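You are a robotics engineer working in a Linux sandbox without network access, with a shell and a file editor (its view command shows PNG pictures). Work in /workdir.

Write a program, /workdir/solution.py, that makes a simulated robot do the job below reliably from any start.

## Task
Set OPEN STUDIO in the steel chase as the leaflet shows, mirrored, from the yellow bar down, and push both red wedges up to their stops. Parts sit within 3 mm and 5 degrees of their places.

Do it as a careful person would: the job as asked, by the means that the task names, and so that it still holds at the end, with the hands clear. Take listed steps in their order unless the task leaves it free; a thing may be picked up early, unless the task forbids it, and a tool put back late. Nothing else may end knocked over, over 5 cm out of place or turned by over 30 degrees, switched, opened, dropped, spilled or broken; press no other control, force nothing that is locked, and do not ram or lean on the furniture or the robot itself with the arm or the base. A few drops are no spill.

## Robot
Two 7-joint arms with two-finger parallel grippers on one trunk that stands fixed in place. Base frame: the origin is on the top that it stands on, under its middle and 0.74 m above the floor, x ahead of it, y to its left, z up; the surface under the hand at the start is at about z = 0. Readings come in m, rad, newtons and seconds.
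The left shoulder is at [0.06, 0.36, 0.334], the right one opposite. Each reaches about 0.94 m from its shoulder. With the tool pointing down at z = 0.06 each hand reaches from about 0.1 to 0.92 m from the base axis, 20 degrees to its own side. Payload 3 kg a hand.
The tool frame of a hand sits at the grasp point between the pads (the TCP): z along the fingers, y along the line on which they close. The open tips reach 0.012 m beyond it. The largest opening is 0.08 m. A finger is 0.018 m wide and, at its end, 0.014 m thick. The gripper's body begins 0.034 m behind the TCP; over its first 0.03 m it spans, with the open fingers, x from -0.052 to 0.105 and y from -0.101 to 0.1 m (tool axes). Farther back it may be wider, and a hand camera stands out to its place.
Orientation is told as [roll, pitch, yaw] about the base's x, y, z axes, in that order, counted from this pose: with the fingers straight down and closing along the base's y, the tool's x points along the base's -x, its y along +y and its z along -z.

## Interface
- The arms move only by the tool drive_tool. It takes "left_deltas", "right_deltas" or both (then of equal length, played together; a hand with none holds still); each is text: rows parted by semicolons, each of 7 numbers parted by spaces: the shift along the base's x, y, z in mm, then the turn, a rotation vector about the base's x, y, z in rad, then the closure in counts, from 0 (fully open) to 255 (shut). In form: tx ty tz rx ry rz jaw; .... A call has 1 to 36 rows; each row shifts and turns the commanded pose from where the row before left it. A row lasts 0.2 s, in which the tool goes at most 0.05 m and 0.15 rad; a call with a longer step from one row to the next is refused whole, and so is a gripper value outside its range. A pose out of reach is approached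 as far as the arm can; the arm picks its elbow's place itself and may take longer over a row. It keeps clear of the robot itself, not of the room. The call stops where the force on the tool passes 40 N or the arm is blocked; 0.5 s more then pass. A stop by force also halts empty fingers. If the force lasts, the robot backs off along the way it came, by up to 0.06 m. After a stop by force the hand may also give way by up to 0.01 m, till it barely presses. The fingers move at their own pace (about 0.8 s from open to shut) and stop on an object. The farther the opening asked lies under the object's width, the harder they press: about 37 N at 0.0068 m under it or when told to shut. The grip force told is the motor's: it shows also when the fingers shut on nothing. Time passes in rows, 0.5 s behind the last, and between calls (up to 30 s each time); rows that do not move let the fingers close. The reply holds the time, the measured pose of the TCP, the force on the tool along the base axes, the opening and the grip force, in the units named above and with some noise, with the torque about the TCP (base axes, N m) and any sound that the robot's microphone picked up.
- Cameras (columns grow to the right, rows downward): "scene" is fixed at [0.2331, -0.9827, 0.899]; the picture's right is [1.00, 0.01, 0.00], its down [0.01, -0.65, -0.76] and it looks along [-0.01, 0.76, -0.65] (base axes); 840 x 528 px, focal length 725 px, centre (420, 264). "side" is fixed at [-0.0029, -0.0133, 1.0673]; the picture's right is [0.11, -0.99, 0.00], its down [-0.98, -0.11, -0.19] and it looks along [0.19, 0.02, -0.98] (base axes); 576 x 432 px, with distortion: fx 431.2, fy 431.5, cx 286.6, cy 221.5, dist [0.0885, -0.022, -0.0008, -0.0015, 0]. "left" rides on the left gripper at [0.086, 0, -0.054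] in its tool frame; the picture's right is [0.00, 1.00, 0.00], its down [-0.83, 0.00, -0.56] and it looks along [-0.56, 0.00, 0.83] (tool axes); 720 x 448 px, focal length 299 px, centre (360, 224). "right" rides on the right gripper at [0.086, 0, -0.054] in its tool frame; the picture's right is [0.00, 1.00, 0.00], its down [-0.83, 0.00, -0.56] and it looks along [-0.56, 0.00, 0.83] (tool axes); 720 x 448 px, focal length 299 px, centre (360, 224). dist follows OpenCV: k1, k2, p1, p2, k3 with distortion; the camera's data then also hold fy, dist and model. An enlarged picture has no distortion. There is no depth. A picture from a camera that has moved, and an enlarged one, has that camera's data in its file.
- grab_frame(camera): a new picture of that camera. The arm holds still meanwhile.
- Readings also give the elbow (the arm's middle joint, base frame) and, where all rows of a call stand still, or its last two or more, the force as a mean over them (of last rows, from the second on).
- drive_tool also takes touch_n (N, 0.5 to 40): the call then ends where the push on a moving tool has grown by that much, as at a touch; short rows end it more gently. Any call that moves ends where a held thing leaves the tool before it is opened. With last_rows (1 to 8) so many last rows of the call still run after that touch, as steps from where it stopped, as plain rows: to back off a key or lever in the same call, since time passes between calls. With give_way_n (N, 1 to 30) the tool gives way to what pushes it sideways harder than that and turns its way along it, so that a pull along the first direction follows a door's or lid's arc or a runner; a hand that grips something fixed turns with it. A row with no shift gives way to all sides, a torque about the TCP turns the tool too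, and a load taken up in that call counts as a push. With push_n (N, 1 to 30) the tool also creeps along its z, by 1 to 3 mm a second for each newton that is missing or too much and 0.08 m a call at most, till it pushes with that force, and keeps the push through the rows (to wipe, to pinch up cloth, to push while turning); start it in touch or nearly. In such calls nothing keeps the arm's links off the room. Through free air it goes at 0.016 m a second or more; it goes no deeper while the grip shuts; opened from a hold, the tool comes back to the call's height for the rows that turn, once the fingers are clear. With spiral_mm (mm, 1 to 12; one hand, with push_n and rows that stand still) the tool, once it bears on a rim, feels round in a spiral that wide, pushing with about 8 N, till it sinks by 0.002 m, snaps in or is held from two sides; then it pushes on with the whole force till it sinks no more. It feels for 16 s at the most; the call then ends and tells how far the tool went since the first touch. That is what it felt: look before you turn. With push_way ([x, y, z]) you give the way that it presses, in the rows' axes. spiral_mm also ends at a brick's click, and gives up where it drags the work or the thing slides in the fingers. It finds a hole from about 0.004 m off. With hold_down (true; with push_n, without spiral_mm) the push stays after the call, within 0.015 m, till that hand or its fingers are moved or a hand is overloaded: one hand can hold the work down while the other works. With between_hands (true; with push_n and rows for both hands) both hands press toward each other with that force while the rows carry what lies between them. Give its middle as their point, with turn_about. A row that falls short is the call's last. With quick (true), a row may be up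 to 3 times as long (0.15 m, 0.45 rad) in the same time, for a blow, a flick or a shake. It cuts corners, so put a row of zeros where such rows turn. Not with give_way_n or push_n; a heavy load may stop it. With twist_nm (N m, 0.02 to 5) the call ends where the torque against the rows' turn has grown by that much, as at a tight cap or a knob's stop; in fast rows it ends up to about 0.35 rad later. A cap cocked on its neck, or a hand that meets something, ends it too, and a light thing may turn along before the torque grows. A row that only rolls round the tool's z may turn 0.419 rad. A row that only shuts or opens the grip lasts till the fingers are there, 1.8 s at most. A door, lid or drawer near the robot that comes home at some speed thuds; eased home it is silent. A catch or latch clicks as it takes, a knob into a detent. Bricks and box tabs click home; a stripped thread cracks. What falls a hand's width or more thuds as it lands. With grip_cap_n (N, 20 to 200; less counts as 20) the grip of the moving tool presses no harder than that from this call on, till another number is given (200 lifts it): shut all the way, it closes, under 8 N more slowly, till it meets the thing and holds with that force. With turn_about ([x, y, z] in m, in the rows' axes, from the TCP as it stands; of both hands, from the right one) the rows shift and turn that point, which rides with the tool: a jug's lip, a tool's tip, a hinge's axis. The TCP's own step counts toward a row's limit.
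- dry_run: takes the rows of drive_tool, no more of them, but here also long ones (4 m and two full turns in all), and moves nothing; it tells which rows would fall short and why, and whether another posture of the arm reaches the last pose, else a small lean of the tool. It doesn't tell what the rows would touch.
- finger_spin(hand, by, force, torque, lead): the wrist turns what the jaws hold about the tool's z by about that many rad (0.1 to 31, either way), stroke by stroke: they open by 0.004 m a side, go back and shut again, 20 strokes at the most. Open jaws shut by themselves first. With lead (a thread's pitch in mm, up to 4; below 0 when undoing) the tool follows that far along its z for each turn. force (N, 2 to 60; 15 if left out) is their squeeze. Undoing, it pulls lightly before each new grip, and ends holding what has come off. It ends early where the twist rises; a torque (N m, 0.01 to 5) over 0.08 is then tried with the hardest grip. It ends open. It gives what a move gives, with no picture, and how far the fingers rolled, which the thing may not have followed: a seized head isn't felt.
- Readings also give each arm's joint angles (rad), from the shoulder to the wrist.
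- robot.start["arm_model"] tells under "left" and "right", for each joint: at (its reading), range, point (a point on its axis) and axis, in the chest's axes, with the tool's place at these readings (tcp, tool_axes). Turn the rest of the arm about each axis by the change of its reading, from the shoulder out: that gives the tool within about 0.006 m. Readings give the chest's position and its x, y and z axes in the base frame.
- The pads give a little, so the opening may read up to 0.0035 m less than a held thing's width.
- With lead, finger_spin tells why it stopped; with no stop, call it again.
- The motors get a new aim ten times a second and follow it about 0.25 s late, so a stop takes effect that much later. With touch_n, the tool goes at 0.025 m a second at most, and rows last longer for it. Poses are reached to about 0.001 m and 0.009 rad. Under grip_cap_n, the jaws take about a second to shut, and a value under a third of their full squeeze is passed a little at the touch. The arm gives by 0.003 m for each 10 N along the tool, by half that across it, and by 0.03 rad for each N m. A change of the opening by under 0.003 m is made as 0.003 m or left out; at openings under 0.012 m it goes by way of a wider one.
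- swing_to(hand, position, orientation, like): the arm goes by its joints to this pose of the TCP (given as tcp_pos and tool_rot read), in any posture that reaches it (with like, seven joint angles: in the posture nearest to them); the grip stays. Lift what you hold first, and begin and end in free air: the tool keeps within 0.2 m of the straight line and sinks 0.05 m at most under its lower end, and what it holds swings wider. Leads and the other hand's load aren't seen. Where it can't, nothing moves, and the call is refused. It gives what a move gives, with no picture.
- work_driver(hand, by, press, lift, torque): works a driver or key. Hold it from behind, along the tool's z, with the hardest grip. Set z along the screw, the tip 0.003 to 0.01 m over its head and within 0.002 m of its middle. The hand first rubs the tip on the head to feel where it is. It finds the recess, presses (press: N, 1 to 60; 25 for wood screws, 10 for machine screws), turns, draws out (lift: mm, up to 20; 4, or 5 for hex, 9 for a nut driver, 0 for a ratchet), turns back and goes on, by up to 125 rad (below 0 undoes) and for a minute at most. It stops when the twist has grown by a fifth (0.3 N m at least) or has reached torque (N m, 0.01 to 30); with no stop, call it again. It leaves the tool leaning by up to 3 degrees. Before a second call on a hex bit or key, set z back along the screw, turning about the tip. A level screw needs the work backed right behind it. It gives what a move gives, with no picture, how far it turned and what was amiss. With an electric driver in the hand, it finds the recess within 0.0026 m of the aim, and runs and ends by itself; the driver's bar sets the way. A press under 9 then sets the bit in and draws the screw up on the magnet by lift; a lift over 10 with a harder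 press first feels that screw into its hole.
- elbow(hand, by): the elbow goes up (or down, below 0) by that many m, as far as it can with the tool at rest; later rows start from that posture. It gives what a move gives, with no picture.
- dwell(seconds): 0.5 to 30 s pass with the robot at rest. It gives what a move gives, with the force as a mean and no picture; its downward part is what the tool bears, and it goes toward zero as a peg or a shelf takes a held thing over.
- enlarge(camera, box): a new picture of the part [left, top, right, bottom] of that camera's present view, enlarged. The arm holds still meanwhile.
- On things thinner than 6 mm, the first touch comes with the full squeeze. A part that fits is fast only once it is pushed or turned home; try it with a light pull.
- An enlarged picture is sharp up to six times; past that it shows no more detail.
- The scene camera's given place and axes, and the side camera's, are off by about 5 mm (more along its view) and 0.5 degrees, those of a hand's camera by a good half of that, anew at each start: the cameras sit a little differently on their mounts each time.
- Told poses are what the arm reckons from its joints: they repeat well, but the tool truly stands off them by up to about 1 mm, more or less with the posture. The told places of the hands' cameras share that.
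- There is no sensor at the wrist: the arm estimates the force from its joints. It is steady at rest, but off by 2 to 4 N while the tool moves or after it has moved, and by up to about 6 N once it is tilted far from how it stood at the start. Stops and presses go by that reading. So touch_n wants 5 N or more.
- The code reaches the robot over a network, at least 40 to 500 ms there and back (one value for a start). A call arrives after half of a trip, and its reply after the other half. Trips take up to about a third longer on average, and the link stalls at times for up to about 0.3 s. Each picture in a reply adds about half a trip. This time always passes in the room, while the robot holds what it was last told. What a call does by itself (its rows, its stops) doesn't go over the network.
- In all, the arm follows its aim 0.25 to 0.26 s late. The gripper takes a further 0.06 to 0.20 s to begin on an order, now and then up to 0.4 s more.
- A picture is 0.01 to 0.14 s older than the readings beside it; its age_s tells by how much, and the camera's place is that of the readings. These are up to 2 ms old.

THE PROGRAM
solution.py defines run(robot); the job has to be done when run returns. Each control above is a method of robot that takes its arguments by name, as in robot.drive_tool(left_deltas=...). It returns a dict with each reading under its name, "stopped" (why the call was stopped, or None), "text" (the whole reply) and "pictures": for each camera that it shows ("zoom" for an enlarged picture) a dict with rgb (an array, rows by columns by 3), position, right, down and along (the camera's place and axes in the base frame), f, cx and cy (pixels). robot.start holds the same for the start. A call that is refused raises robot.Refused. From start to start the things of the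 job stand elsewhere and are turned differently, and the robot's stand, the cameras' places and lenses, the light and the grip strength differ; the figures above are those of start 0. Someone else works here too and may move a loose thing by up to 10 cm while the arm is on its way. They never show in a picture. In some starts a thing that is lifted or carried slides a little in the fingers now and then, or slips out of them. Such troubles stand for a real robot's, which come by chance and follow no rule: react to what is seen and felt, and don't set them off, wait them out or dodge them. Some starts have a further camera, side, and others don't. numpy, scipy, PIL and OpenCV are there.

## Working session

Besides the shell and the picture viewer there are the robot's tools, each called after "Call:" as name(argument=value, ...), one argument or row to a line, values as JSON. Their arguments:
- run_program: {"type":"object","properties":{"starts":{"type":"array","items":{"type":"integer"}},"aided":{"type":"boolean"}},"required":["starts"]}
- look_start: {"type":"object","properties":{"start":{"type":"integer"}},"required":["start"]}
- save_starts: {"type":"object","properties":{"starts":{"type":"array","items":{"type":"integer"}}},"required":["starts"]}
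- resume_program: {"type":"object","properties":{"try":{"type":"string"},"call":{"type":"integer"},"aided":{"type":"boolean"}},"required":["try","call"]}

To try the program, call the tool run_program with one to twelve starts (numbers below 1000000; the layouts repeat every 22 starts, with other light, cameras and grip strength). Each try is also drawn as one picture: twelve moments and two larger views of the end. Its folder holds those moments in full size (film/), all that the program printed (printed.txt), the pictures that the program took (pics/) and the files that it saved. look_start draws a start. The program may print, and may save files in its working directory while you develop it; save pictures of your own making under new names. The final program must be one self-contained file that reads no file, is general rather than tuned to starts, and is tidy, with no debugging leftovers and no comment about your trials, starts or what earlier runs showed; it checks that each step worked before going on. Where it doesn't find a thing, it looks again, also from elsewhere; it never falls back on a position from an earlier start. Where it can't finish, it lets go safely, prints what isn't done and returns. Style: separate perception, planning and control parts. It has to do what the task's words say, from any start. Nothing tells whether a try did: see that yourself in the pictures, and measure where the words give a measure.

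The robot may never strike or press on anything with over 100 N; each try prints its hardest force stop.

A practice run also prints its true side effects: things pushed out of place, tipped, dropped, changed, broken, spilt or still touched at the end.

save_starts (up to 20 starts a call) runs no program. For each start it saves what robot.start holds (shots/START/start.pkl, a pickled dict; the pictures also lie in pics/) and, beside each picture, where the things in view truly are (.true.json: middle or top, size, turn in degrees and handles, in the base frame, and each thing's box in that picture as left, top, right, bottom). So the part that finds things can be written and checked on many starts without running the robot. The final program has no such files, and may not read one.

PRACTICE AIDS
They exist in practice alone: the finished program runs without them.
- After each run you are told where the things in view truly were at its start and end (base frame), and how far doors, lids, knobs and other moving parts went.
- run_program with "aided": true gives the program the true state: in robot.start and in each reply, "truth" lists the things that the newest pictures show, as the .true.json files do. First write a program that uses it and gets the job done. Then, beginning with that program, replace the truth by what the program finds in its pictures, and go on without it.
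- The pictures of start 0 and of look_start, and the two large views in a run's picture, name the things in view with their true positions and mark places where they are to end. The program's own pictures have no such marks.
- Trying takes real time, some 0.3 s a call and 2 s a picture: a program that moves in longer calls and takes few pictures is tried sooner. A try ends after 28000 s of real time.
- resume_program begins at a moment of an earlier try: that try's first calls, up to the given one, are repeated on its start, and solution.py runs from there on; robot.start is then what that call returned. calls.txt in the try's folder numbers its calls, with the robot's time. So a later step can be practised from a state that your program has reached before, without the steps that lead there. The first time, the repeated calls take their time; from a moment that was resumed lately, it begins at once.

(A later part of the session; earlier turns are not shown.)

```bash
cd /workdir; cat src/a_geometry.py src/b_things.py src/c1_views.py
```

```text
import contextlib
import copy
import functools
import itertools
import math
from dataclasses import dataclass, field, replace

import cv2
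import numpy as np
from scipy import ndimage
from scipy.optimize import least_squares
from scipy.spatial.transform import Rotation

# =====================================================================================
# Geometry.  Lengths are in metres, angles in radians, poses are 4 x 4 matrices.
# =====================================================================================

MM = 1e-3
DEG = math.pi / 180
X, Y, Z = np.eye(3)


def rot(axis, angle=1.0):
    return Rotation.from_rotvec(np.asarray(axis, float) * angle).as_matrix()


def pose(position=(0, 0, 0), rotation=None):
    result = np.eye(4)
    result[:3, 3] = position
    if rotation is not None:
        result[:3, :3] = rotation
    return result


def turn(axis, angle):
    return pose(rotation=rot(axis, angle))


def inverse(frame):
    back = frame[:3, :3].T
    return pose(-back @ frame[:3, 3], back)


def apply(frame, points):
    return np.asarray(points, float) @ frame[:3, :3].T + frame[:3, 3]


def carried(frames, points):
    """Points as each of a stack of frames carries them."""
    return np.float32(points) @ np.float32(frames[..., :3, :3]).swapaxes(-1, -2) + np.float32(frames[..., None, :3, 3])


def stacked(positions, rotations):
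    frames = np.tile(np.eye(4), (len(positions), 1, 1))
    frames[:, :3, :3], frames[:, :3, 3] = rotations, positions
    return frames


def shifted(frames, shift):
    frames = frames.copy()
    frames[..., :3, 3] += shift
    return frames


def nudged(frame, step):
    """The frame shifted by step[:3] and turned about its own origin by step[3:]."""
    return pose(frame[:3, 3] + step[:3], rot(step[3:]) @ frame[:3, :3])


def difference(start, end):
    """The step that nudges start into end."""
    spin = Rotation.from_matrix(end[:3, :3] @ start[:3, :3].T).as_rotvec()
    return np.concatenate([end[:3, 3] - start[:3, 3], spin])


def apart(start, end):
    """Distance and angle between two poses."""
    step = difference(start, end)
    return np.linalg.norm(step[:3]), np.linalg.norm(step[3:])


def nearest_on_way(corners, point):
    """The pose nearest to a point on the way that leads straight from each of some poses to the next."""
    options = []
    for start, end in zip(corners, corners[1:]):
        step = difference(start, end)
        options.append(nudged(start, step * np.clip((point - start[:3, 3]) @ step[:3] / (step[:3] @ step[:3] + 1e-12), 0, 1)))
    return min(options, key=lambda option: math.dist(option[:3, 3], point))


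def unit(vector):
    return vector / (np.linalg.norm(vector, axis=-1, keepdims=True) + 1e-12)


def turn_between(source, target):
    """The shortest rotation that takes one unit vector to another."""
    axis = np.cross(source, target)
    return rot(unit(axis), math.atan2(np.linalg.norm(axis), source @ target))


def heading(direction):
    return math.atan2(direction[1], direction[0])


def rectangle(x0, x1, y0, y1):
    return np.array([(x0, y0), (x1, y0), (x1, y1), (x0, y1)], float)


def circle(x, y, radius):
    angles = np.arange(20) * math.pi / 10
    return np.column_stack([x + radius * np.cos(angles), y + radius * np.sin(angles)])


class Prism:
    """An outline (anticlockwise, in x and y) raised from z = low to z = high."""

    def __init__(self, outline, low, high):
        self.outline, self.low, self.high = np.asarray(outline, float), low, high
        count = len(self.outline)
        self.foot = np.column_stack([self.outline, np.full(count, low)])
        self.top = np.column_stack([self.outline, np.full(count, high)])
        self.corners = np.vstack([self.foot, self.top])
        self.sides = np.cross(unit(np.roll(self.foot, -1, 0) - self.foot), Z)
        self.normals = np.vstack([self.sides, Z, -Z])
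        self.offsets = np.append((self.sides * self.foot).sum(1), [high, -low])

    def edges(self):
        """Each edge as its two ends and the normals of the two faces that meet in it."""
        for i, side in enumerate(self.sides):
            j = (i + 1) % len(self.sides)
            yield self.top[i], self.top[j], Z, side
            yield self.foot[i], self.foot[j], -Z, side
            yield self.foot[j], self.top[j], side, self.sides[j]

    def distance(self, points):
        """Signed distance of points from a convex prism (never overestimated)."""
        return (points @ self.normals.T - self.offsets).max(-1)

    def blocks(self, points, eye):
        """Whether a convex prism lies between each point and the eye."""
        rate = (eye - points) @ self.normals.T
        room = self.offsets - points @ self.normals.T - 0.15 * MM
        share = room / np.where(abs(rate) < 1e-12, 1e-12, rate)
        enter = np.where(rate < 0, share, 0).max(1)
        leave = np.where(rate >= 0, share, 1).min(1)
        return enter < leave


def box(x0, x1, y0, y1, z0, z1):
    """A box, given in millimetres."""
    return Prism(rectangle(x0, x1, y0, y1) * MM, z0 * MM, z1 * MM)

# =====================================================================================
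# The things of the job.  In each thing's own frame, as it lies in the finished forme,
# x points to the right, y to the yellow head bar and z up.
# =====================================================================================

SLAB_TOP, CHASE_FLOOR = 12 * MM, 16 * MM
CHASE_WIDTH, CHASE_LENGTH, WALL_HEIGHT, WALL_THICKNESS = 159.2 * MM, 152.2 * MM, 14 * MM, 12 * MM
SORT_WIDTHS = dict(O=31, P=26, E=24, N=32, S=28, T=27, U=29, D=30, I=12, H=31, L=23)
STROKE = 6.7
ANY_EDGE, DARK_INSIDE = 0, 1


def arc(x, y, radius, start, end):
    angles = np.radians(np.linspace(start, end, 7))
    return list(zip(x + radius * np.cos(angles), y + radius * np.sin(angles)))


def glyph_strokes(letter):
    """The middle lines of a mirrored letter, in millimetres."""
    a, b = (SORT_WIDTHS[letter] - 3 - STROKE) / 2, 24 - STROKE / 2
    stem, other_stem = [(a, -24), (a, 24)], [(-a, -24), (-a, 24)]
    top, foot = [(-20, b), (20, b)], [(-20, -b), (20, -b)]
    return {
        "O": [arc(0, b - a, a, 0, 180) + arc(0, a - b, a, 180, 360) + [(a, b - a)]],
        "P": [stem, [(a, b)] + arc(6 - a, b - 6, 6, 90, 180) + arc(6 - a, 4, 6, 180, 270) + [(a, -2)]],
        "E": [stem, top, foot, [(a, 0), (-7.5, 0)]],
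        "N": [stem, other_stem, [(-a - 1.5, -27), (a + 1.5, 27)]],
        "S": [arc(0, b - a, a, 180, 0) + [(5.6, 3), (-5.6, -3)] + arc(0, a - b, a, 180, 360)],
        "T": [top, [(0, -24), (0, 24)]],
        "U": [[(-a, 24)] + arc(0, a - b, a, 180, 360) + [(a, 24)]],
        "D": [stem, [(a, b)] + arc(12 - a, b - 12, 12, 90, 180) + arc(12 - a, 12 - b, 12, 180, 270) + [(a, -b)]],
        "I": [[(0, -24), (0, 24)]],
        "H": [stem, other_stem, [(-a, 0), (a, 0)]],
        "L": [stem, foot],
    }[letter]


def glyph_outlines(letter):
    """The borders of the raised face of a sort, with the face to their left."""
    scale, half = 10, np.array([SORT_WIDTHS[letter] / 2 - 1.5, 24])
    face = np.zeros((2 * half[::-1] * scale).astype(int), np.uint8)
    for line in glyph_strokes(letter):
        line = (np.array(line, float) + half) * scale - 0.5
        for start, end in zip(line, line[1:]):
            aside = unit(end - start)[::-1] * (1, -1) * (STROKE * scale - 1) / 2
            cv2.fillConvexPoly(face, np.int32(np.round([start + aside, end + aside, end - aside, start - aside])), 1)
        for joint in np.int32(np.round(line[1:-1])):
            cv2.circle(face, tuple(joint), int(STROKE * scale / 2), 1, -1)
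    borders, _ = cv2.findContours(face, cv2.RETR_LIST, cv2.CHAIN_APPROX_NONE)
    return [((cv2.approxPolyDP(border, 2.5, True)[::-1, 0] + 0.5) / scale - half) * MM
            for border in borders if cv2.contourArea(border) > scale ** 2]


def covered(outlines, points, margin=0.0):
    """Which points (x, y) lie in the area that the outlines enclose, or within a margin of it."""
    depths = np.array([[cv2.pointPolygonTest(np.float32(outline / MM), tuple(point / MM), True)
                        for point in points] for outline in outlines]).reshape(len(outlines), len(points))
    return ((depths > 0).sum(0) % 2 == 1) | (abs(depths) < margin / MM).any(0)


class Edges:
    """Points along edges, each with its direction, the normals of its two faces and its look."""

    def __init__(self, edges, pitch=3 * MM):
        rows = []
        for start, end, first, second, look in edges:
            count = max(1, round(math.dist(start, end) / pitch))
            for share in (np.arange(count) + 0.5) / count:
                rows.append([*(start + share * (end - start)), *unit(end - start), *first, *second, look])
        rows = np.array(rows)
        self.points, self.ways, self.first, self.second = (rows[:, i:i + 3] for i in range(0, 12, 3))
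        self.looks = rows[:, 12]


def plain(edges):
    return [(*edge, ANY_EDGE) for edge in edges]


class Kind:
    """The shape and colour of a part, about the middle of the box that bounds it.

    Its pinches are the blocks within it that can be gripped, each with the axis to close along.
    """

    def __init__(self, name, colour, outline, height, pieces=(), letter=False, half_turns=(), pinches=()):
        self.name, self.colour = name, colour
        outline = np.array(outline, float) * MM
        self.size = np.append(np.ptp(outline, axis=0), height * MM)
        low, high = -self.size[2] / 2, self.size[2] / 2
        self.solids = [Prism(np.array(piece) * MM, low, high) for piece in pieces] or [Prism(outline, low, high)]
        self.glyph = glyph_outlines(name) if letter else []
        self.body = Prism(outline, low, high - 2.5 * MM * letter)
        self.corners = Prism(outline, low, high).corners
        self.pinches = pinches or [pinch for pinch in ((self.body, 0), (self.body, 1), (self.solids[0], 2))
                                   if self.size[pinch[1]] < 60 * MM]
        self.self_screens = self.solids if pieces else [self.body] * letter
        self.symmetries = [np.eye(4)] + [turn(axis, math.pi) for axis in half_turns]
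        edges = plain(self.body.edges())
        for border in self.glyph:
            edges += [(*edge, DARK_INSIDE) for edge in Prism(border, self.body.high, high).edges()
                      if edge[0][2] == edge[1][2]]
        self.edges = Edges(edges)
        self.frame_points = np.vstack([self.corners, Edges(plain(Prism(outline, low, high).edges()), 7 * MM).points])
        self.skin, self.skin_normals, self.skin_areas, self.skin_inked = self.sample_skin(3.4 * MM)
        self.skin_faces = np.float32(self.skin_normals @ self.body.normals.T > 0.999)

    def sample_skin(self, pitch):
        """Points spread over all faces: their places, normals, areas and whether they are inked."""
        def steps(length):
            count = max(2, round(length / pitch))
            return (np.arange(count) + 0.5) / count

        body, rows = self.body, []
        plan = (np.array(list(itertools.product(steps(self.size[0]), steps(self.size[1])))) - 0.5) * self.size[:2]
        cell = self.size[0] * self.size[1] / len(plan)
        plan = plan[covered([body.outline], plan)]
        for point, inked in zip(plan, covered(self.glyph, plan)):
            rows += [[*point, self.size[2] / 2 if inked else body.high, *Z, cell, inked], [*point, body.low, *-Z, cell, 0]]
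        for start, end, normal in zip(body.foot, np.roll(body.foot, -1, 0), body.sides):
            length, height = math.dist(start, end), body.high - body.low
            shares = list(itertools.product(steps(length), steps(height)))
            for along, up in shares:
                rows.append([*(start + along * (end - start) + up * height * Z), *normal, length * height / len(shares), 0])
            if self.glyph:
                rim = start + steps(length)[:, None] * (end - start) + (height + 1.25 * MM) * Z - 2 * MM * normal
                for point in rim[covered(self.glyph, rim[:, :2], 2 * MM)]:
                    rows.append([*point, *normal, length * 2.5 * MM / len(rim), 1])
        rows = np.array(rows)
        return rows[:, :3], rows[:, 3:6], rows[:, 6], rows[:, 7] > 0


def centred(width, length):
    return rectangle(-width / 2, width / 2, -length / 2, length / 2)


SORTS = {letter: Kind(letter, "boxwood", centred(width, 50), 23, letter=True, half_turns=[Z] * (letter in "ONSIH"))
         for letter, width in SORT_WIDTHS.items()}
SPACER = Kind("spacing block", "pale", centred(22, 50), 17, half_turns=[X, Y, Z])
REGLET = Kind("reglet", "pale", centred(157, 10), 16, half_turns=[X, Y, Z])
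WEDGE = Kind("wedge", "red", [(-18, -14), (18, -14), (18, 9.5), (-18, 14)], 22,
             pinches=[(box(-18, 18, -14, 9.5, -11, 11), 0), (box(-12, 12, -14, 12, -11, 11), 1),
                      (box(-18, 18, -14, 9.5, -11, 11), 2)])
STICK = Kind("foot stick", "brown",
             [(-78.5, 13.5), (-78.5, 3.5), (-14.5, -4.5), (-14.5, -13.5), (0, -13.5), (0, 3.5), (64, -4.5),
              (64, -13.5), (78.5, -13.5), (78.5, 13.5)], 14,
             pieces=[[(-78.5, 3.5), (-14.5, -4.5), (-14.5, 13.5), (-78.5, 13.5)], rectangle(-14.5, 0, -13.5, 13.5),
                     [(0, 3.5), (64, -4.5), (64, 13.5), (0, 13.5)], rectangle(64, 78.5, -13.5, 13.5)],
             pinches=[(box(-14.5, 0, -13.5, -4.5, -7, 7), 0), (box(-14.5, 0, -13.5, 13.5, -7, 7), 1),
                      (box(64, 78.5, -13.5, 13.5, -7, 7), 1), (box(-65, -35, 0, 13.5, -7, 7), 1),
                      (box(20, 45, -0.5, 13.5, -7, 7), 1), (box(-60, 60, 0, 13.5, -7, 7), 2)])


class Fixture:
    """Something that is seen and kept clear of, but never picked up."""

    def __init__(self, name, solids, edges=()):
        self.name, self.edges = name, Edges(plain(edges), 5 * MM) if edges else None
        self.solids = self.self_screens = solids


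def chase_shape():
    """The chase, about the middle of its floor."""
    x, y, wall = CHASE_WIDTH / 2, CHASE_LENGTH / 2, WALL_THICKNESS
    bars = [(-x - wall, -x, -y - wall, y + wall), (x, x + wall, -y - wall, y + wall),
            (-x, x, -y - wall, -y), (-x, x, y, y + wall)]
    outside = Prism(centred(2 * (x + wall), 2 * (y + wall)), SLAB_TOP - CHASE_FLOOR, WALL_HEIGHT)
    inside = list(Prism(centred(2 * x, 2 * y), 0, WALL_HEIGHT).edges())
    label = Prism(rectangle(-30, 30, -3.75, 3.75) * MM + (0, y + wall / 2), 0, WALL_HEIGHT)
    edges = list(outside.edges()) + [(start, end, Z, Z) for start, end, *_ in list(label.edges())[::3]]
    edges += [(start, end, Z, -side) for start, end, _, side in inside[::3]]
    solids = [Prism(rectangle(*bar), outside.low, WALL_HEIGHT) for bar in bars] + [Prism(outside.outline, outside.low, 0)]
    return Fixture("chase", solids, edges)


CHASE = chase_shape()
SLAB_BOX = box(-360, 360, -140, 140, -12, 0)
SLAB = Fixture("slab", [SLAB_BOX], list(SLAB_BOX.edges()))
LEAFLET = Fixture("leaflet", [Prism([(0, 0), (0.25, 0), (0.15, 0.26)], -0.212, 0.212)])
FINGER_SHAPE = Fixture("finger", [box(0, 16, -8, 13, -10, 10),
                                  Prism(np.array([(0, -36), (29, -36), (29, -21), (16, -6), (0, -6)]) * MM, -12 * MM, 12 * MM)])
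TABLE = Fixture("table", [box(-500, 1200, -1200, 1200, -100, 0)])
ROBOT_FEET = Fixture("robot", [Prism(circle(0.06, y, 0.078), 0, 0.3) for y in (-0.36, 0.36)])
MAST = Fixture("mast", [Prism(circle(0, 0, 0.052), 0, 0.085), box(-125, 75, -31, 31, 80, 120), Prism(circle(0, 0, 0.025), 0, 1.1)])
KEEP_CLEAR = Fixture("robot", [Prism(circle(0.067, y, 0.0965), 0.028, 0.19) for y in (-0.354, 0.354)])


@dataclass(eq=False)
class Thing:
    """Something at a pose.  Doubts are the kinds that a sort may be while it hasn't been read for sure."""
    kind: object
    pose: np.ndarray = field(default_factory=lambda: np.eye(4))
    doubts: tuple = ()
    inspected: bool = False

    @property
    def middle(self):
        return self.pose[:3, 3]

    @property
    def corners(self):
        return apply(self.pose, self.kind.corners)


@dataclass(eq=False)
class Slot:
    """A part's place in the chase (home) and the path of poses along which the hand sets it in.

    A part that is packed has to lie against its neighbour on the right, to leave room for the next.
    """
    kind: Kind
    home: np.ndarray
    path: list
    packed: bool


FINGER_ROOM, ELBOW_ROOM, OVER_WALL = 21 * MM, 2.5 * MM, WALL_HEIGHT + 3 * MM
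WEDGE_RUN, STICK_STOPS = 22 * MM, (64 * MM, -14.5 * MM)


def forme():
    """The slots in the order of the leaflet.  Type reads mirrored, so each line starts on the right.

    The last part of a line is slid against its neighbour while it is still above the wall, and then lowered.
    """
    slots, right, head = [], CHASE_WIDTH / 2, CHASE_LENGTH / 2
    short, left, nudge = -FINGER_ROOM * Y, -ELBOW_ROOM * X, 0.6 * MM * X

    def add(kind, x, y, *shifts, packed=False):
        home = pose([x, y, kind.size[2] / 2])
        slots.append(Slot(kind, home, [shifted(home, shift) for shift in shifts], packed))

    for line in ([SPACER, *map(SORTS.get, "OPEN"), SPACER], [REGLET], [*map(SORTS.get, "STUDIO")]):
        edge, y = right, head - line[0].size[1] / 2
        for kind in line[:-1]:
            add(kind, edge - kind.size[0] / 2, y, short + left, short + nudge, packed=True)
            edge -= kind.size[0]
        if len(line) > 1:
            add(line[-1], edge - line[-1].size[0] / 2, y, short + left + OVER_WALL * Z, short + nudge + OVER_WALL * Z, short)
        else:
            add(line[-1], 0, y, short)
        head -= line[0].size[1]
    stick = right - STICK.size[0] / 2
    add(STICK, stick, head - STICK.size[1] / 2, -stick * X - ELBOW_ROOM * Y, 0.6 * MM * Y)
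    for stop in STICK_STOPS:
        add(WEDGE, stick + stop - WEDGE.size[0] / 2, (WEDGE.size[1] - CHASE_LENGTH + MM) / 2, -WEDGE_RUN * X)
    return slots
# =====================================================================================
# Perception: pictures, and shapes fitted to the edges in them.
# =====================================================================================


CAMERA_MOUNT = pose([0.086, 0, -0.054], rot(Y, -0.597) @ rot(Z, math.pi / 2))


@dataclass(eq=False)
class Camera:
    """What has been learnt of a hand's camera: its error on the mount and the slab's colour in it."""
    error: np.ndarray = field(default_factory=lambda: np.eye(4))
    grey: np.ndarray = None
    table: np.ndarray = None


class View:
    """A picture from a hand's camera.  It is placed by the hand's own reading, so that sight and motion agree."""

    def __init__(self, picture, camera, tool_position, opening):
        axes = Rotation.from_matrix(np.column_stack([picture["right"], picture["down"], picture["along"]])).as_matrix()
        self.tool = pose(tool_position, axes @ CAMERA_MOUNT[:3, :3].T)
        self.camera, self.screens, self.focal = camera, finger_screens(self.tool, opening), picture["f"]
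        self.centre = np.array([picture["cx"], picture["cy"]]) - 0.5
        self.levels = cv2.GaussianBlur(picture["rgb"].astype(np.float32), (0, 0), 0.8) + 12
        self.shades = np.log(self.levels)
        self.extent, self.evidence = np.array(self.shades.shape[1::-1]), None

    @property
    def frame(self):
        return self.tool @ CAMERA_MOUNT @ self.camera.error

    @property
    def eye(self):
        return self.frame[:3, 3]

    def within(self, frame):
        """The same view, told in the axes of some frame."""
        view = copy.copy(self)
        view.tool = inverse(frame) @ self.tool
        view.screens = [Thing(screen.kind, inverse(frame) @ screen.pose) for screen in self.screens]
        return view

    def project(self, points):
        local = apply(inverse(self.frame), points)
        return local[..., :2] / np.maximum(local[..., 2:], 1e-3) * self.focal + self.centre

    def shows(self, points, margin=2):
        pixels = self.project(points)
        return ((pixels > margin) & (pixels < self.extent - margin)).all(-1)

    def commands(self, point):
        """Whether the view shows a point with its surroundings, and from well above."""
        return (self.shows(point, 25) and unit(self.eye - point)[2] > math.cos(56 * DEG)
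                and not hidden(point[None], self.eye, [*self.screens, Thing(ROBOT_FEET), Thing(MAST)])[0])

    def at_height(self, pixels, height):
        """Where the rays through some pixels meet a level plane."""
        slopes = (np.asarray(pixels, float) - self.centre) / self.focal
        rays = np.concatenate([slopes, np.ones_like(slopes[..., :1])], -1) @ self.frame[:3, :3].T
        return self.eye + rays * (height - self.eye[2]) / np.minimum(rays[..., 2:], -1e-3)


def finger_screens(tool, opening):
    """The two fingers of a hand, as things that hide what lies behind them."""
    return [Thing(FINGER_SHAPE, tool @ turn(Z, half_turn) @ pose(Y * opening / 2, np.column_stack([Y, Z, X])))
            for half_turn in (0, math.pi)]


def sample(image, pixels):
    """An image read between its pixels, at a table of places."""
    return cv2.remap(image, np.float32(pixels), None, cv2.INTER_LINEAR, borderMode=cv2.BORDER_REPLICATE)


def hidden(points, eye, things):
    mask = np.zeros(len(points), bool)
    for thing in things:
        back = inverse(thing.pose)
        local, viewpoint = apply(back, points), apply(back, eye)
        for solid in thing.kind.solids:
            mask |= solid.blocks(local, viewpoint)
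    return mask


def visible_edges(view, thing, screens=()):
    """The numbers of the edge points of a thing that a view should show."""
    edges, viewpoint = thing.kind.edges, apply(inverse(thing.pose), view.eye)
    sight = unit(viewpoint - edges.points)
    first, second = (sight * edges.first).sum(1), (sight * edges.second).sum(1)
    outline = (first > 0) != (second > 0)
    crease = (np.minimum(first, second) > 0.15) & (edges.looks == ANY_EDGE)
    points = apply(thing.pose, edges.points)
    chosen = np.flatnonzero((outline | crease) & view.shows(points, 5) & (abs((sight * edges.ways).sum(1)) < 0.95))
    for solid in thing.kind.self_screens:
        chosen = chosen[~solid.blocks(edges.points[chosen], viewpoint)]
    screens = [screen for screen in (*screens, *view.screens) if screen is not thing]
    return chosen[~hidden(points[chosen], view.eye, screens)]


@dataclass
class Trace:
    """Edge points of a thing and where a view really shows them, measured across the edges."""
    view: View
    thing: Thing
    points: np.ndarray
    across: np.ndarray
    found: np.ndarray
    strength: np.ndarray

    def misfit(self):
        """How far each point lies from its edge in the picture, in metres at the thing."""
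        points = apply(self.thing.pose, self.points)
        depth = (points - self.view.eye) @ self.view.frame[:3, 2]
        return ((self.view.project(points) * self.across).sum(1) - self.found) * depth / self.view.focal

    def gradients(self):
        """How the misfits change with a nudge of the thing, and with one of the camera on its mount."""
        points = apply(self.thing.pose, self.points)
        local = apply(inverse(self.view.frame), points)
        slope = np.column_stack([self.across, -(self.across * local[:, :2]).sum(1) / local[:, 2]])
        outward = slope @ self.view.frame[:3, :3].T
        return (np.hstack([outward, np.cross(points - self.thing.middle, outward)]),
                -np.hstack([slope, np.cross(local, slope)]))


def trace(view, thing, chosen, reach):
    """Search the picture across each chosen edge point, as far as reach, for the sharpest change."""
    edges = thing.kind.edges
    points = apply(thing.pose, edges.points[chosen])
    pixels = view.project(points)
    along = unit(view.project(points + MM * edges.ways[chosen] @ thing.pose[:3, :3].T) - pixels)
    across = along[:, ::-1] * (-1, 1)
    scale = view.focal / np.linalg.norm(points - view.eye, axis=1).mean()
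    radius, blur = reach * scale + 1, max(1.0, scale * 0.3 * MM)
    offsets = np.arange(-math.ceil(2 * radius / blur) - 2, math.ceil(2 * radius / blur) + 3) * blur / 2
    line = pixels[:, None] + offsets[:, None] * across[:, None]
    profile = sum(sample(view.levels, line + step * blur * along[:, None]) for step in (-1.5, 0, 1.5))
    change = (profile[:, 4:] - profile[:, :-4]) / profile.mean(1, keepdims=True)
    sharpness = np.where(edges.looks[chosen, None] == DARK_INSIDE, change.sum(2) / math.sqrt(3),
                         np.linalg.norm(change, axis=2))
    offsets = offsets[2:-2]
    best = (sharpness * np.exp(-0.5 * (offsets / radius) ** 2)).argmax(1).clip(1, len(offsets) - 2)
    before, peak, after = (sharpness[np.arange(len(best)), best + step] for step in (-1, 0, 1))
    fraction = np.clip(0.5 * (before - after) / np.minimum(before - 2 * peak + after, -1e-6), -2, 2)
    found = (pixels * across).sum(1) + offsets[best] + fraction * blur / 2
    return Trace(view, thing, edges.points[chosen], across, found, np.clip(peak / 0.15, 0, 1) * (abs(fraction) < 2))


def spread(shift, angle):
    """How far a pose may be off: along the three axes (mm) and about them (degrees)."""
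    return np.concatenate([np.broadcast_to(shift, 3) * MM, np.broadcast_to(angle, 3) * DEG])


FREE, LEVEL, MOUNT = spread(20, 20), spread((20, 20, 0.2), (0.05, 0.05, 20)), spread((3, 3, 6), 0.5)
EDGE_NOISE = 1.2 * MM


class Adjustment:
    """Robust least squares over the poses of things (a dict of each to its spread) and of cameras."""

    def __init__(self, things, cameras=()):
        self.things, self.cameras = things, cameras
        self.spreads = np.concatenate([*things.values(), *[MOUNT] * len(cameras)])
        self.moved = np.zeros(len(self.spreads))
        self.slots = {unknown: slice(6 * i, 6 * i + 6) for i, unknown in enumerate([*things, *cameras])}

    def improve(self, traces, tolerance):
        normal, pull = np.diag(self.spreads ** -2.0), -self.moved / self.spreads ** 2
        for traced in traces:
            misfit, rows = traced.misfit(), np.zeros((len(traced.points), len(self.spreads)))
            rows[:, self.slots[traced.thing]], of_camera = traced.gradients()
            if traced.view.camera in self.slots:
                rows[:, self.slots[traced.view.camera]] = of_camera
            weights = traced.strength / (1 + (misfit / tolerance) ** 2) / EDGE_NOISE ** 2
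            normal += rows.T @ (rows * weights[:, None])
            pull -= rows.T @ (misfit * weights)
        step = np.linalg.solve(normal, pull)
        self.moved += step
        for thing in self.things:
            thing.pose = nudged(thing.pose, step[self.slots[thing]])
        for camera in self.cameras:
            camera.error = camera.error @ nudged(np.eye(4), step[self.slots[camera]])


def fit(views, things, reaches, screens=(), cameras=()):
    """Move things onto their edges in the views, searching as far as each reach (mm) in turn."""
    adjustment = Adjustment(things, cameras)
    seen = [(view, thing, visible_edges(view, thing, screens)) for view in views for thing in things]
    for reach in reaches:
        traces = [trace(view, thing, chosen, reach * MM) for view, thing, chosen in seen if len(chosen)]
        for _ in range(3):
            adjustment.improve(traces, max(0.25, reach / 3) * MM)


def agreement(views, thing, screens=()):
    """The share of a thing's edges that the views show in their places; None if it is out of sight."""
    shares = []
    for view in views:
        chosen = visible_edges(view, thing, screens)
        if len(chosen):
            traced = trace(view, thing, chosen, 1.5 * MM)
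            slack = 0.4 * MM + 0.7 * math.dist(view.eye, thing.middle) / view.focal
            shares.append(traced.strength * np.exp(-0.5 * (traced.misfit() / slack) ** 2))
    return np.concatenate(shares).mean() if sum(map(len, shares)) >= 12 else None
```

```bash
cd /workdir; cat src/c2_fixtures.py src/c3_parts.py
```

```text
def tints(shades):
    """Lightness, warmth (red over blue) and greenness of colours given as logarithms."""
    return shades @ np.float32([[1 / 3, 1, -0.5], [1 / 3, 0, 1], [1 / 3, -1, -0.5]])


def patches(mask, least):
    """The pixels (column, row) of each connected patch of a mask that has some size."""
    count, labels, stats, _ = cv2.connectedComponentsWithStats(np.uint8(mask))
    return [np.argwhere(labels == label)[:, ::-1] for label in range(1, count) if stats[label, cv2.CC_STAT_AREA] >= least]


def long_axis(points):
    """The middle, direction and length of a flat cloud of points."""
    middle = points.mean(0)
    variances, axes = np.linalg.eigh(np.cov((points - middle)[:, :2].T))
    return middle, heading(axes[:, 1]), math.sqrt(12 * variances[1])


def spot_chase(view):
    """The chase as one view shows it, found by its yellow label; None if it isn't there."""
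    greenness, candidates = tints(view.shades)[..., 2], []
    for patch in patches(greenness > np.median(greenness) + 0.25, 80):
        middle, direction, length = long_axis(view.at_height(patch, CHASE_FLOOR + WALL_HEIGHT))
        for half_turn in (0, math.pi) if 45 * MM < length < 200 * MM else ():
            label = pose([*middle[:2], CHASE_FLOOR], rot(Z, direction + half_turn))
            chase = Thing(CHASE, label @ pose(-Y * (CHASE_LENGTH + WALL_THICKNESS) / 2))
            fit([view], {chase: spread(10, (0.5, 0.5, 5))}, (5, 4, 4, 3, 2, 1.5, 1, 0.7))
            if view.shows(chase.middle, 30):
                candidates.append((agreement([view], chase) or 0, chase))
    share, chase = max(candidates, key=lambda candidate: candidate[0], default=(0, None))
    return chase if share > 0.55 else None


def find_chase(views):
    """The chase, from all the views that show it; the cameras' errors are found along with it."""
    sightings = [(view, twin) for view in views if (twin := spot_chase(view))]
    if not sightings:
        return None
    last = sightings[-1][1]
    chase = Thing(CHASE, pose([*last.middle[:2], CHASE_FLOOR], rot(Z, heading(last.pose[:, 0]))))
    traces = [replace(trace(view, twin, visible_edges(view, twin), MM), thing=chase) for view, twin in sightings]
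    adjustment = Adjustment({chase: LEVEL}, list({view.camera: None for view, _ in sightings}))
    for tolerance in (10, 5, 2, 1, 0.5):
        adjustment.improve(traces, tolerance * MM)
    return chase


class Plan:
    """A level grid over a part of the table, onto which views are laid."""

    def __init__(self, low, high, pitch):
        self.xs, self.ys = (np.arange(start, end, pitch) for start, end in zip(low, high))
        self.pitch = pitch

    def points(self, height):
        return np.dstack([*np.meshgrid(self.xs, self.ys), np.full((len(self.ys), len(self.xs)), height)])

    def mean(self, views, layers, height):
        """The mean over the views of one image layer for each, at a height; zero where none sees."""
        points = self.points(height)
        shown = [view.shows(points) for view in views]
        total = sum(sample(layer, view.project(points)) * mask for view, layer, mask in zip(views, layers, shown))
        return total / np.maximum(1, sum(shown))

    def place(self, index):
        row, column = np.unravel_index(index, (len(self.ys), len(self.xs)))
        return np.stack([self.xs[column], self.ys[row]], -1)


BENCH_LOW, BENCH_HIGH = (0.05, -0.68), (0.60, 0.68)


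def greyness(view):
    """The pixels that are far less warm in colour than the table: slab, steel and paper."""
    warmth = tints(view.shades)[..., 1]
    return np.float32(warmth < np.percentile(warmth, 3) + 0.3)


def find_slab(views, chase):
    """The grey slab under the chase; its edges refine the cameras' errors."""
    plan = Plan(BENCH_LOW, BENCH_HIGH, 4 * MM)
    grey = plan.mean(views, [greyness(view) - 0.5 for view in views], SLAB_TOP)
    window = np.int32(np.ptp(SLAB_BOX.outline, axis=0)[::-1] / plan.pitch)
    middle = plan.place(cv2.blur(grey, tuple(window), borderType=cv2.BORDER_CONSTANT).argmax())
    slab = Thing(SLAB, pose([*middle, SLAB_TOP], rot(Z, -math.pi / 2)))
    fit(views, {slab: LEVEL}, (12, 8, 5, 3))
    fit(views, {slab: LEVEL, chase: LEVEL}, (3, 2, 1.5, 1, 0.7), cameras=list({view.camera: None for view in views}))
    return slab


def find_leaflet(views, slab):
    """The leaflet on its stand beyond the slab, found by its lower edge; None if it stands out of the way."""
    plan = Plan((slab.middle[0], BENCH_LOW[1]), BENCH_HIGH, 2 * MM)
    paper, candidates = plan.mean(views, [greyness(view) for view in views], 0), []
    around = Plan((-0.061, -0.241), (0.062, 0.242), plan.pitch).points(0) + plan.pitch / 2 * (X + Y)
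    for angle in np.arange(-12, 12.1) * DEG:
        behind, along, _ = np.moveaxis(around @ rot(Z, angle), 2, 0)
        pattern = np.sign(behind) * (abs(behind) < 8 * MM) * (abs(along) < LEAFLET.solids[0].high)
        match = cv2.filter2D(paper, -1, pattern / (pattern > 0).sum(), borderType=cv2.BORDER_REPLICATE)
        place = pose([*plan.place(match.argmax()), 0], rot(Z, angle) @ rot(X, math.pi / 2))
        candidates.append((match.max(), Thing(LEAFLET, place)))
    share, leaflet = max(candidates, key=lambda candidate: candidate[0])
    return leaflet if share > 0.25 else None
TABLE_WARMTH = 0.39


def silhouette(view, things, margin=0):
    """The pixels of a view that some things cover."""
    mask = np.zeros(view.shades.shape[:2], np.uint8)
    for thing in things:
        for solid in thing.kind.solids:
            corners = apply(thing.pose, solid.corners)
            depths = (corners - view.eye) @ view.frame[:3, 2]
            if depths.min() < 10 * MM:
                pairs = np.array(list(itertools.product(corners, repeat=2)))
                corners = np.linspace(pairs[:, 0], pairs[:, 1], 40).reshape(-1, 3)
                corners = corners[(corners - view.eye) @ view.frame[:3, 2] > 10 * MM]
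            if len(corners):
                cv2.fillConvexPoly(mask, cv2.convexHull(np.int32(np.round(view.project(corners)))), 1)
    return cv2.dilate(mask, np.ones((2 * margin + 1,) * 2, np.uint8)) > 0


def ramp(*terms):
    return np.clip(np.minimum.reduce(terms), -1, 1).astype(np.float32)


def colour_evidence(view, bench):
    """For each colour of the parts, how much each pixel speaks for it (1) or against it (-1)."""
    colours, camera = tints(view.shades), view.camera
    masked = silhouette(view, view.screens, 6) | silhouette(view, bench.leaflets, 2)
    on_slab = silhouette(view, [bench.slab])
    ground = view.at_height(np.dstack(np.indices(masked.shape)[::-1]), 0)[..., :2]
    on_bench = ((ground > BENCH_LOW) & (ground < BENCH_HIGH)).all(2)
    bare_table = on_bench & ~masked & ~silhouette(view, [bench.slab], 3)
    bare_slab = on_slab & ~masked & ~silhouette(view, [bench.chase], 3) & (greyness(view) > 0)
    if bare_slab.mean() > 0.05 or camera.grey is None:
        camera.grey = np.median(colours[bare_slab], 0)
    if bare_table.mean() > 0.25 and bare_slab.mean() > 0.05 or camera.table is None:
        camera.table = np.median(colours[bare_table], 0) - camera.grey
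    light, warm, green = cv2.split(colours - camera.grey)
    warm, green = warm * TABLE_WARMTH / camera.table[1], green * TABLE_WARMTH / camera.table[1]

    def over_table(layer):
        """A layer, less what the bare table shows nearby."""
        stride = round(min(30, 6.5 * MM * view.focal / view.eye[2]))
        filled = np.where(bare_table, layer, np.median(layer[bare_table]) if bare_table.any() else 0)
        return layer - cv2.resize(ndimage.median_filter(filled[::stride, ::stride], 11), layer.shape[::-1])

    paleness = (over_table(cv2.GaussianBlur(green - 0.06 * warm, (0, 0), 1.5))
                + 0.05 * np.clip(over_table(light), 0, 0.3) - 0.012) / 0.008
    pale = np.where(on_slab, np.minimum((warm - 0.2) / 0.07, (green - 0.02) / 0.015), paleness)
    evidence = dict(boxwood=ramp((warm - 0.58) / 0.08, (green - 0.035) / 0.025, (0.2 - green) / 0.03),
                    red=ramp((-0.1 - green) / 0.04, (warm - 0.3) / 0.1),
                    brown=ramp((warm - 0.45) / 0.1, (0.03 - green) / 0.02, (green + 0.1) / 0.03, (-0.45 - light) / 0.15),
                    pale=ramp(pale, (0.64 - warm) / 0.06, (warm - 0.15) / 0.07))
    stroke = np.ones((round(9 * MM * view.focal / view.eye[2]) | 1,) * 2, np.uint8)
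    among_wood = cv2.morphologyEx(evidence["boxwood"], cv2.MORPH_CLOSE, stroke)
    evidence["sort"] = np.maximum.reduce([evidence["boxwood"], ramp(among_wood, (-0.4 - light) / 0.15),
                                          ramp((-0.9 - light) / 0.25, (warm - 0.05) / 0.1, (green + 0.12) / 0.03),
                                          ramp((-0.75 - light) / 0.15, (warm - 0.45) / 0.1, (green + 0.1) / 0.03)])
    return {name: layer * ~masked for name, layer in evidence.items()}


class Terrain:
    """The heights of the table and of some things on it."""

    def __init__(self, things):
        self.plan = Plan(BENCH_LOW, BENCH_HIGH, MM)
        self.heights = np.zeros((len(self.plan.ys), len(self.plan.xs)), np.float32)
        solids = [apply(thing.pose, solid.corners) for thing in things for solid in thing.kind.solids]
        for corners in sorted(solids, key=lambda corners: corners[:, 2].max()):
            outline = cv2.convexHull(np.int32(np.round((corners[:, :2] - BENCH_LOW) / MM)))
            cv2.fillConvexPoly(self.heights, outline, float(corners[:, 2].max()))
        self.heights = cv2.erode(self.heights, np.ones((3, 3), np.uint8))

    def under(self, points):
        cells = np.float32((points[..., :2] - BENCH_LOW) / MM)
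        return cv2.remap(self.heights, cells, None, cv2.INTER_NEAREST, borderMode=cv2.BORDER_REPLICATE)

    def lower(self, kind, poses):
        """A stack of poses, each let down until the part touches the terrain."""
        points = carried(poses, kind.frame_points)
        return shifted(poses, (self.under(points) - points[..., 2]).max(1)[:, None] * Z)

    def uneven(self, kind, poses):
        """For a stack of poses: whether there is a step in the ground under the part."""
        return np.ptp(self.under(carried(poses, kind.frame_points * 1.1)), axis=1) > MM


def lean(poses):
    """The angle by which parts stand off their nearest face."""
    return np.arccos(np.minimum(1, abs(poses[..., 2, :3]).max(-1)))


def levelled(frame):
    """A pose turned onto its nearest face."""
    axis = np.argmax(abs(frame[2, :3]))
    return pose(frame[:3, 3], turn_between(frame[:3, axis] * np.sign(frame[2, axis]), Z) @ frame[:3, :3])


def long_turns(kind):
    """The different poses of a kind that leave its long axis in line."""
    distinct = []
    for quarter, end in itertools.product(range(4), (0, math.pi)):
        turned = turn(np.eye(3)[np.argmax(kind.size)], quarter * math.pi / 2) @ turn(Z, end)
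        if not any(np.allclose(turned, known @ symmetry) for known in distinct for symmetry in kind.symmetries):
            distinct.append(turned)
    return distinct


ROLLS = [rot(Y, quarter * math.pi / 2) for quarter in range(4)]
FACES = ROLLS + [rot(X, math.pi / 2), rot(X, -math.pi / 2)]


def legibility(kind, areas, shades):
    """For each pose: how well the dark places on each face of a sort match its inked places (-1 to 1)."""
    def within_faces(values):
        means = (areas * values) @ kind.skin_faces / (areas @ kind.skin_faces + 1e-12)
        return values - means @ kind.skin_faces.T

    ink, dark = within_faces(np.float32(kind.skin_inked)), within_faces(-shades)
    return (areas * ink * dark).sum(1) / np.sqrt((areas * ink ** 2).sum(1) * (areas * (dark ** 2 + 0.01)).sum(1) + 1e-18)


@dataclass
class Reading:
    """A guess at a part: the area of its colour, the shares of its edges and skin that show, its legibility."""
    thing: Thing
    area: float
    edges: float
    fill: float
    legibility: float

    @property
    def merit(self):
        return 0.4 * math.log(max(self.area / MM ** 2, 1)) + self.edges + self.legibility

    @property
    def beyond_doubt(self):
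        """Whether this is a broad sort whose letter shows plainly."""
        return self.edges > 0.7 and self.legibility > 0.65 and self.thing.pose[2, 2] > 0.7 and self.thing.kind is not SORTS["I"]


def likeliest(readings):
    return max(readings, key=lambda reading: reading.merit, default=None)


def aligned(kind, frame, wanted):
    """Of the poses that a part's symmetries allow, the one that is turned most like a wanted pose."""
    return max((frame @ symmetry for symmetry in kind.symmetries), key=lambda option: (option[:3, :3] * wanted[:3, :3]).sum())


def alike(first, second):
    """Whether two guesses name the same kind, lying the same way."""
    return first.kind is second.kind and apart(aligned(first.kind, first.pose, second.pose), second.pose)[1] < 25 * DEG


class Search:
    """Finds parts in some views by matching their shapes to the colours there."""

    def __init__(self, views, bench, kinds, sought=None):
        self.views, self.chase, self.kinds, self.random = views, bench.chase, kinds, np.random.default_rng(0)
        for view in views:
            view.evidence = view.evidence or colour_evidence(view, bench)
        self.evidence = [copy.deepcopy(view.evidence) for view in views]
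        self.reds = [np.ascontiguousarray(view.shades[..., 0]) for view in views]
        self.terrain, self.known = Terrain([bench.slab, bench.chase]), []
        for part in bench.parts:
            if part is not sought:
                self.explain(part)

    def explain(self, thing):
        """From now on, the pixels that a thing covers speak for no other."""
        self.known.append(thing)
        for view, evidence in zip(self.views, self.evidence):
            mask = silhouette(view, [thing], 1)
            for layer in evidence.values():
                layer[mask] = np.minimum(layer[mask], -0.1)

    def votes(self, kind, poses, stride=1):
        """For each view that shows them: the poses' areas of skin, and the evidence and the shades on these."""
        skin = np.float32([*kind.skin[::stride].T, np.ones(len(kind.skin[::stride]))])
        for view, evidence, reds in zip(self.views, self.evidence, self.reds):
            if view.shows(poses[0, :3, 3], -kind.size.max() / 2 * view.focal / view.eye[2]):
                local = np.float32(inverse(view.frame) @ poses)[:, :3]
                points = local @ skin
                pixels = np.float32(np.dstack([points[:, axis] / points[:, 2] * view.focal + view.centre[axis] for axis in (0, 1)]))
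                facing = np.einsum("nij,ni->nj", local[..., :3], -unit(local[..., 3])) @ np.float32(kind.skin_normals[::stride].T)
                votes = cv2.remap(evidence["sort" if kind.glyph else kind.colour], pixels, None, cv2.INTER_LINEAR)
                areas = np.maximum(facing, 0) * np.float32(kind.skin_areas[::stride] * stride) * (votes != 0)
                yield areas, votes, sample(reds, pixels) if stride == 1 else None

    def cover(self, kind, poses, lettered=False):
        """For each pose: the area that the part would show in the views, weighed by the evidence there."""
        total = 0
        for areas, votes, shades in self.votes(kind, poses, 1 if lettered else 3):
            total += (areas * votes).sum(1)
            if lettered and kind.glyph:
                total += areas.sum(1) * legibility(kind, areas, shades)
        return total * (1 - 0.1 * lean(poses))

    def screens(self, thing):
        return [self.chase, *[part for part in self.known if math.dist(part.middle, thing.middle) < 0.12]]

    def evolve(self, kind, poses, rounds, brood, lettered=False):
        """Improve a stack of poses by random trials, each line on its own."""
        best = self.cover(kind, poses, lettered)
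        for size in rounds:
            count = len(poses) * brood
            steps = self.random.normal(size=(count, 5)) * (self.random.random((count, 5)) < 0.6) * size * MM
            trials = np.repeat(poses, brood, 0)
            trials[:, :2, 3] += steps[:, :2]
            spins = steps[:, 2:] / (kind.size.max() / 2) * (1.5, 1.5, 1)
            trials[:, :3, :3] = Rotation.from_rotvec(spins).as_matrix() @ trials[:, :3, :3]
            trials = self.terrain.lower(kind, trials)
            tried = self.cover(kind, trials, lettered).reshape(-1, brood)
            better = tried.max(1) > best
            poses[better] = trials[np.arange(len(poses)) * brood + tried.argmax(1)][better]
            best = np.maximum(best, tried.max(1))
        order = np.argsort(-best)
        return poses[order], best[order]

    def rough_poses(self, kind, seed):
        """The best poses of a shape that lies over a seed point, and their scores."""
        count = 1500
        faces = [face for face in FACES if abs(face[2]) @ kind.size < 60 * MM]
        spins = Rotation.from_rotvec(self.random.uniform(0, 2 * math.pi, (count, 1)) * Z).as_matrix()
        rotations = spins @ np.array(faces)[self.random.integers(len(faces), size=count)]
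        offsets = self.random.uniform(-0.5, 0.5, (count, 3)) * (kind.size - 0.5 * np.median(kind.size))
        positions = np.append(seed, 0) + np.einsum("nij,nj->ni", rotations, offsets) + self.random.normal(size=(count, 3)) * 2 * MM
        poses = self.terrain.lower(kind, stacked(positions, rotations))
        poses = poses[np.argsort(-self.cover(kind, poses))[:16]]
        poses, _ = self.evolve(kind, poses, (5, 4, 3, 3), 20)
        return self.evolve(kind, poses[:6], (3, 2, 1.5, 1, 0.7), 30)

    def reading(self, thing):
        """How well a part matches the views."""
        total, filled, legible = 1e-9, 0, 0
        for areas, votes, shades in self.votes(thing.kind, thing.pose[None]):
            total, filled = total + areas.sum(), filled + (areas * votes).sum()
            legible += areas.sum() * legibility(thing.kind, areas, shades)[0] if thing.kind.glyph else 0
        return Reading(thing, self.cover(thing.kind, thing.pose[None])[0],
                       agreement(self.views, thing, self.screens(thing)) or 0, filled / total, legible / total)

    def polished(self, kind, rough):
        """A part fitted to its edges: lying level if that matches well, else at any slant."""
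        level = Thing(kind, self.terrain.lower(kind, levelled(rough)[None])[0])
        fit(self.views, {level: LEVEL}, (3, 2.5, 2, 1.5, 1, 0.7), self.screens(level))
        readings = [self.reading(level)]
        if readings[0].edges < 0.6 or self.terrain.uneven(kind, level.pose[None])[0]:
            slanted = Thing(kind, rough.copy())
            fit(self.views, {slanted: spread((3, 3, 1.5), 8)}, (3, 2.5, 2, 1.5, 1, 0.7), self.screens(slanted))
            readings.append(self.reading(slanted))
        return max(readings, key=lambda reading: reading.merit + 0.06 * (reading.thing is level))

    def readings(self, kinds, roughs):
        """What may lie at some rough poses: each of some kinds, on each long face and either way round."""
        trials = []
        for kind in kinds:
            poses = np.array([rough @ turned for rough in roughs for turned in long_turns(kind)])
            poses, scores = self.evolve(kind, self.terrain.lower(kind, poses), (1.5, 1), 8, True)
            trials += [(score, kind, found) for found, score in zip(poses, scores)]
        trials.sort(key=lambda trial: -trial[0])
        return [self.polished(kind, self.evolve(kind, found[None], (2, 1.5, 1, 0.7), 30, True)[0][0])
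                for _, kind, found in trials[:8]]

    def rival_readings(self, thing):
        """Readings that start from a good one: as another kind, another way up or a little aside."""
        if thing.kind.size.max() > 0.1:
            return [self.polished(thing.kind, thing.pose @ pose(along * MM * X)) for along in (-14, -9, -4, 4, 9, 14)]
        asides = (0, -8, 8) if thing.kind is SORTS["I"] else (0,)
        kinds = [kind for kind in self.kinds if kind.colour == thing.kind.colour] if thing.kind.glyph else [thing.kind]
        return self.readings(kinds, [thing.pose @ pose(aside * MM * X) for aside in asides])

    def identify(self, colour, seed):
        """The readings of the part of some colour that lies over a seed point."""
        groups = [[kind for kind in family if kind in self.kinds] for family in FAMILIES if family[0].colour == colour]
        roughs = [(*self.rough_poses(group[0], seed), group) for group in groups if group]
        most = max(scores[0] for _, scores, _ in roughs)
        readings = [reading for poses, scores, group in roughs if scores[0] > max(0.75 * most, 200 * MM ** 2)
                    for reading in self.readings(group, poses[:1])]
        best = likeliest(readings)
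        return readings + self.rival_readings(best.thing) if best and not best.beyond_doubt else readings

    def seeds(self, colour):
        """Places where a colour shows that no known part explains, strongest first."""
        plan = Plan(BENCH_LOW, BENCH_HIGH, 2 * MM)
        tried = np.zeros((len(plan.ys), len(plan.xs)), np.uint8)
        for _ in range(40):
            layers = [np.maximum(evidence[colour], 0) for evidence in self.evidence]
            peaks = cv2.GaussianBlur(np.float32(plan.mean(self.views, layers, 0.02)), (0, 0), 3) * (1 - tried)
            if peaks.max() < 0.22:
                return
            cv2.circle(tried, np.unravel_index(peaks.argmax(), peaks.shape)[::-1], 8, 1, -1)
            yield plan.place(peaks.argmax())

    def discover(self):
        """The parts in the views that aren't known yet: first the plain cases, then the doubtful ones."""
        for least_edges, least_fill in ((0.62, 0.3), (0.5, 0.2)):
            for colour in dict.fromkeys(kind.colour for kind in ALL_KINDS if kind in self.kinds):
                for seed in self.seeds(colour):
                    readings = self.identify(colour, seed)
                    best = likeliest(readings)
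                    if best and best.edges > least_edges and best.fill > least_fill:
                        rival = likeliest([reading for reading in readings if not alike(reading.thing, best.thing)])
                        unclear = best.thing.pose[2, 2] < 0.7 or bool(rival and best.merit - rival.merit < 0.12)
                        best.thing.doubts = self.kinds if best.thing.kind.glyph and unclear else ()
                        self.explain(best.thing)
                        yield best.thing


FAMILIES = [[WEDGE], [SORTS[letter] for letter in "SOPENTUDHL"], [SORTS["I"]], [STICK], [SPACER], [REGLET]]
ALL_KINDS = [kind for family in FAMILIES for kind in family]
```

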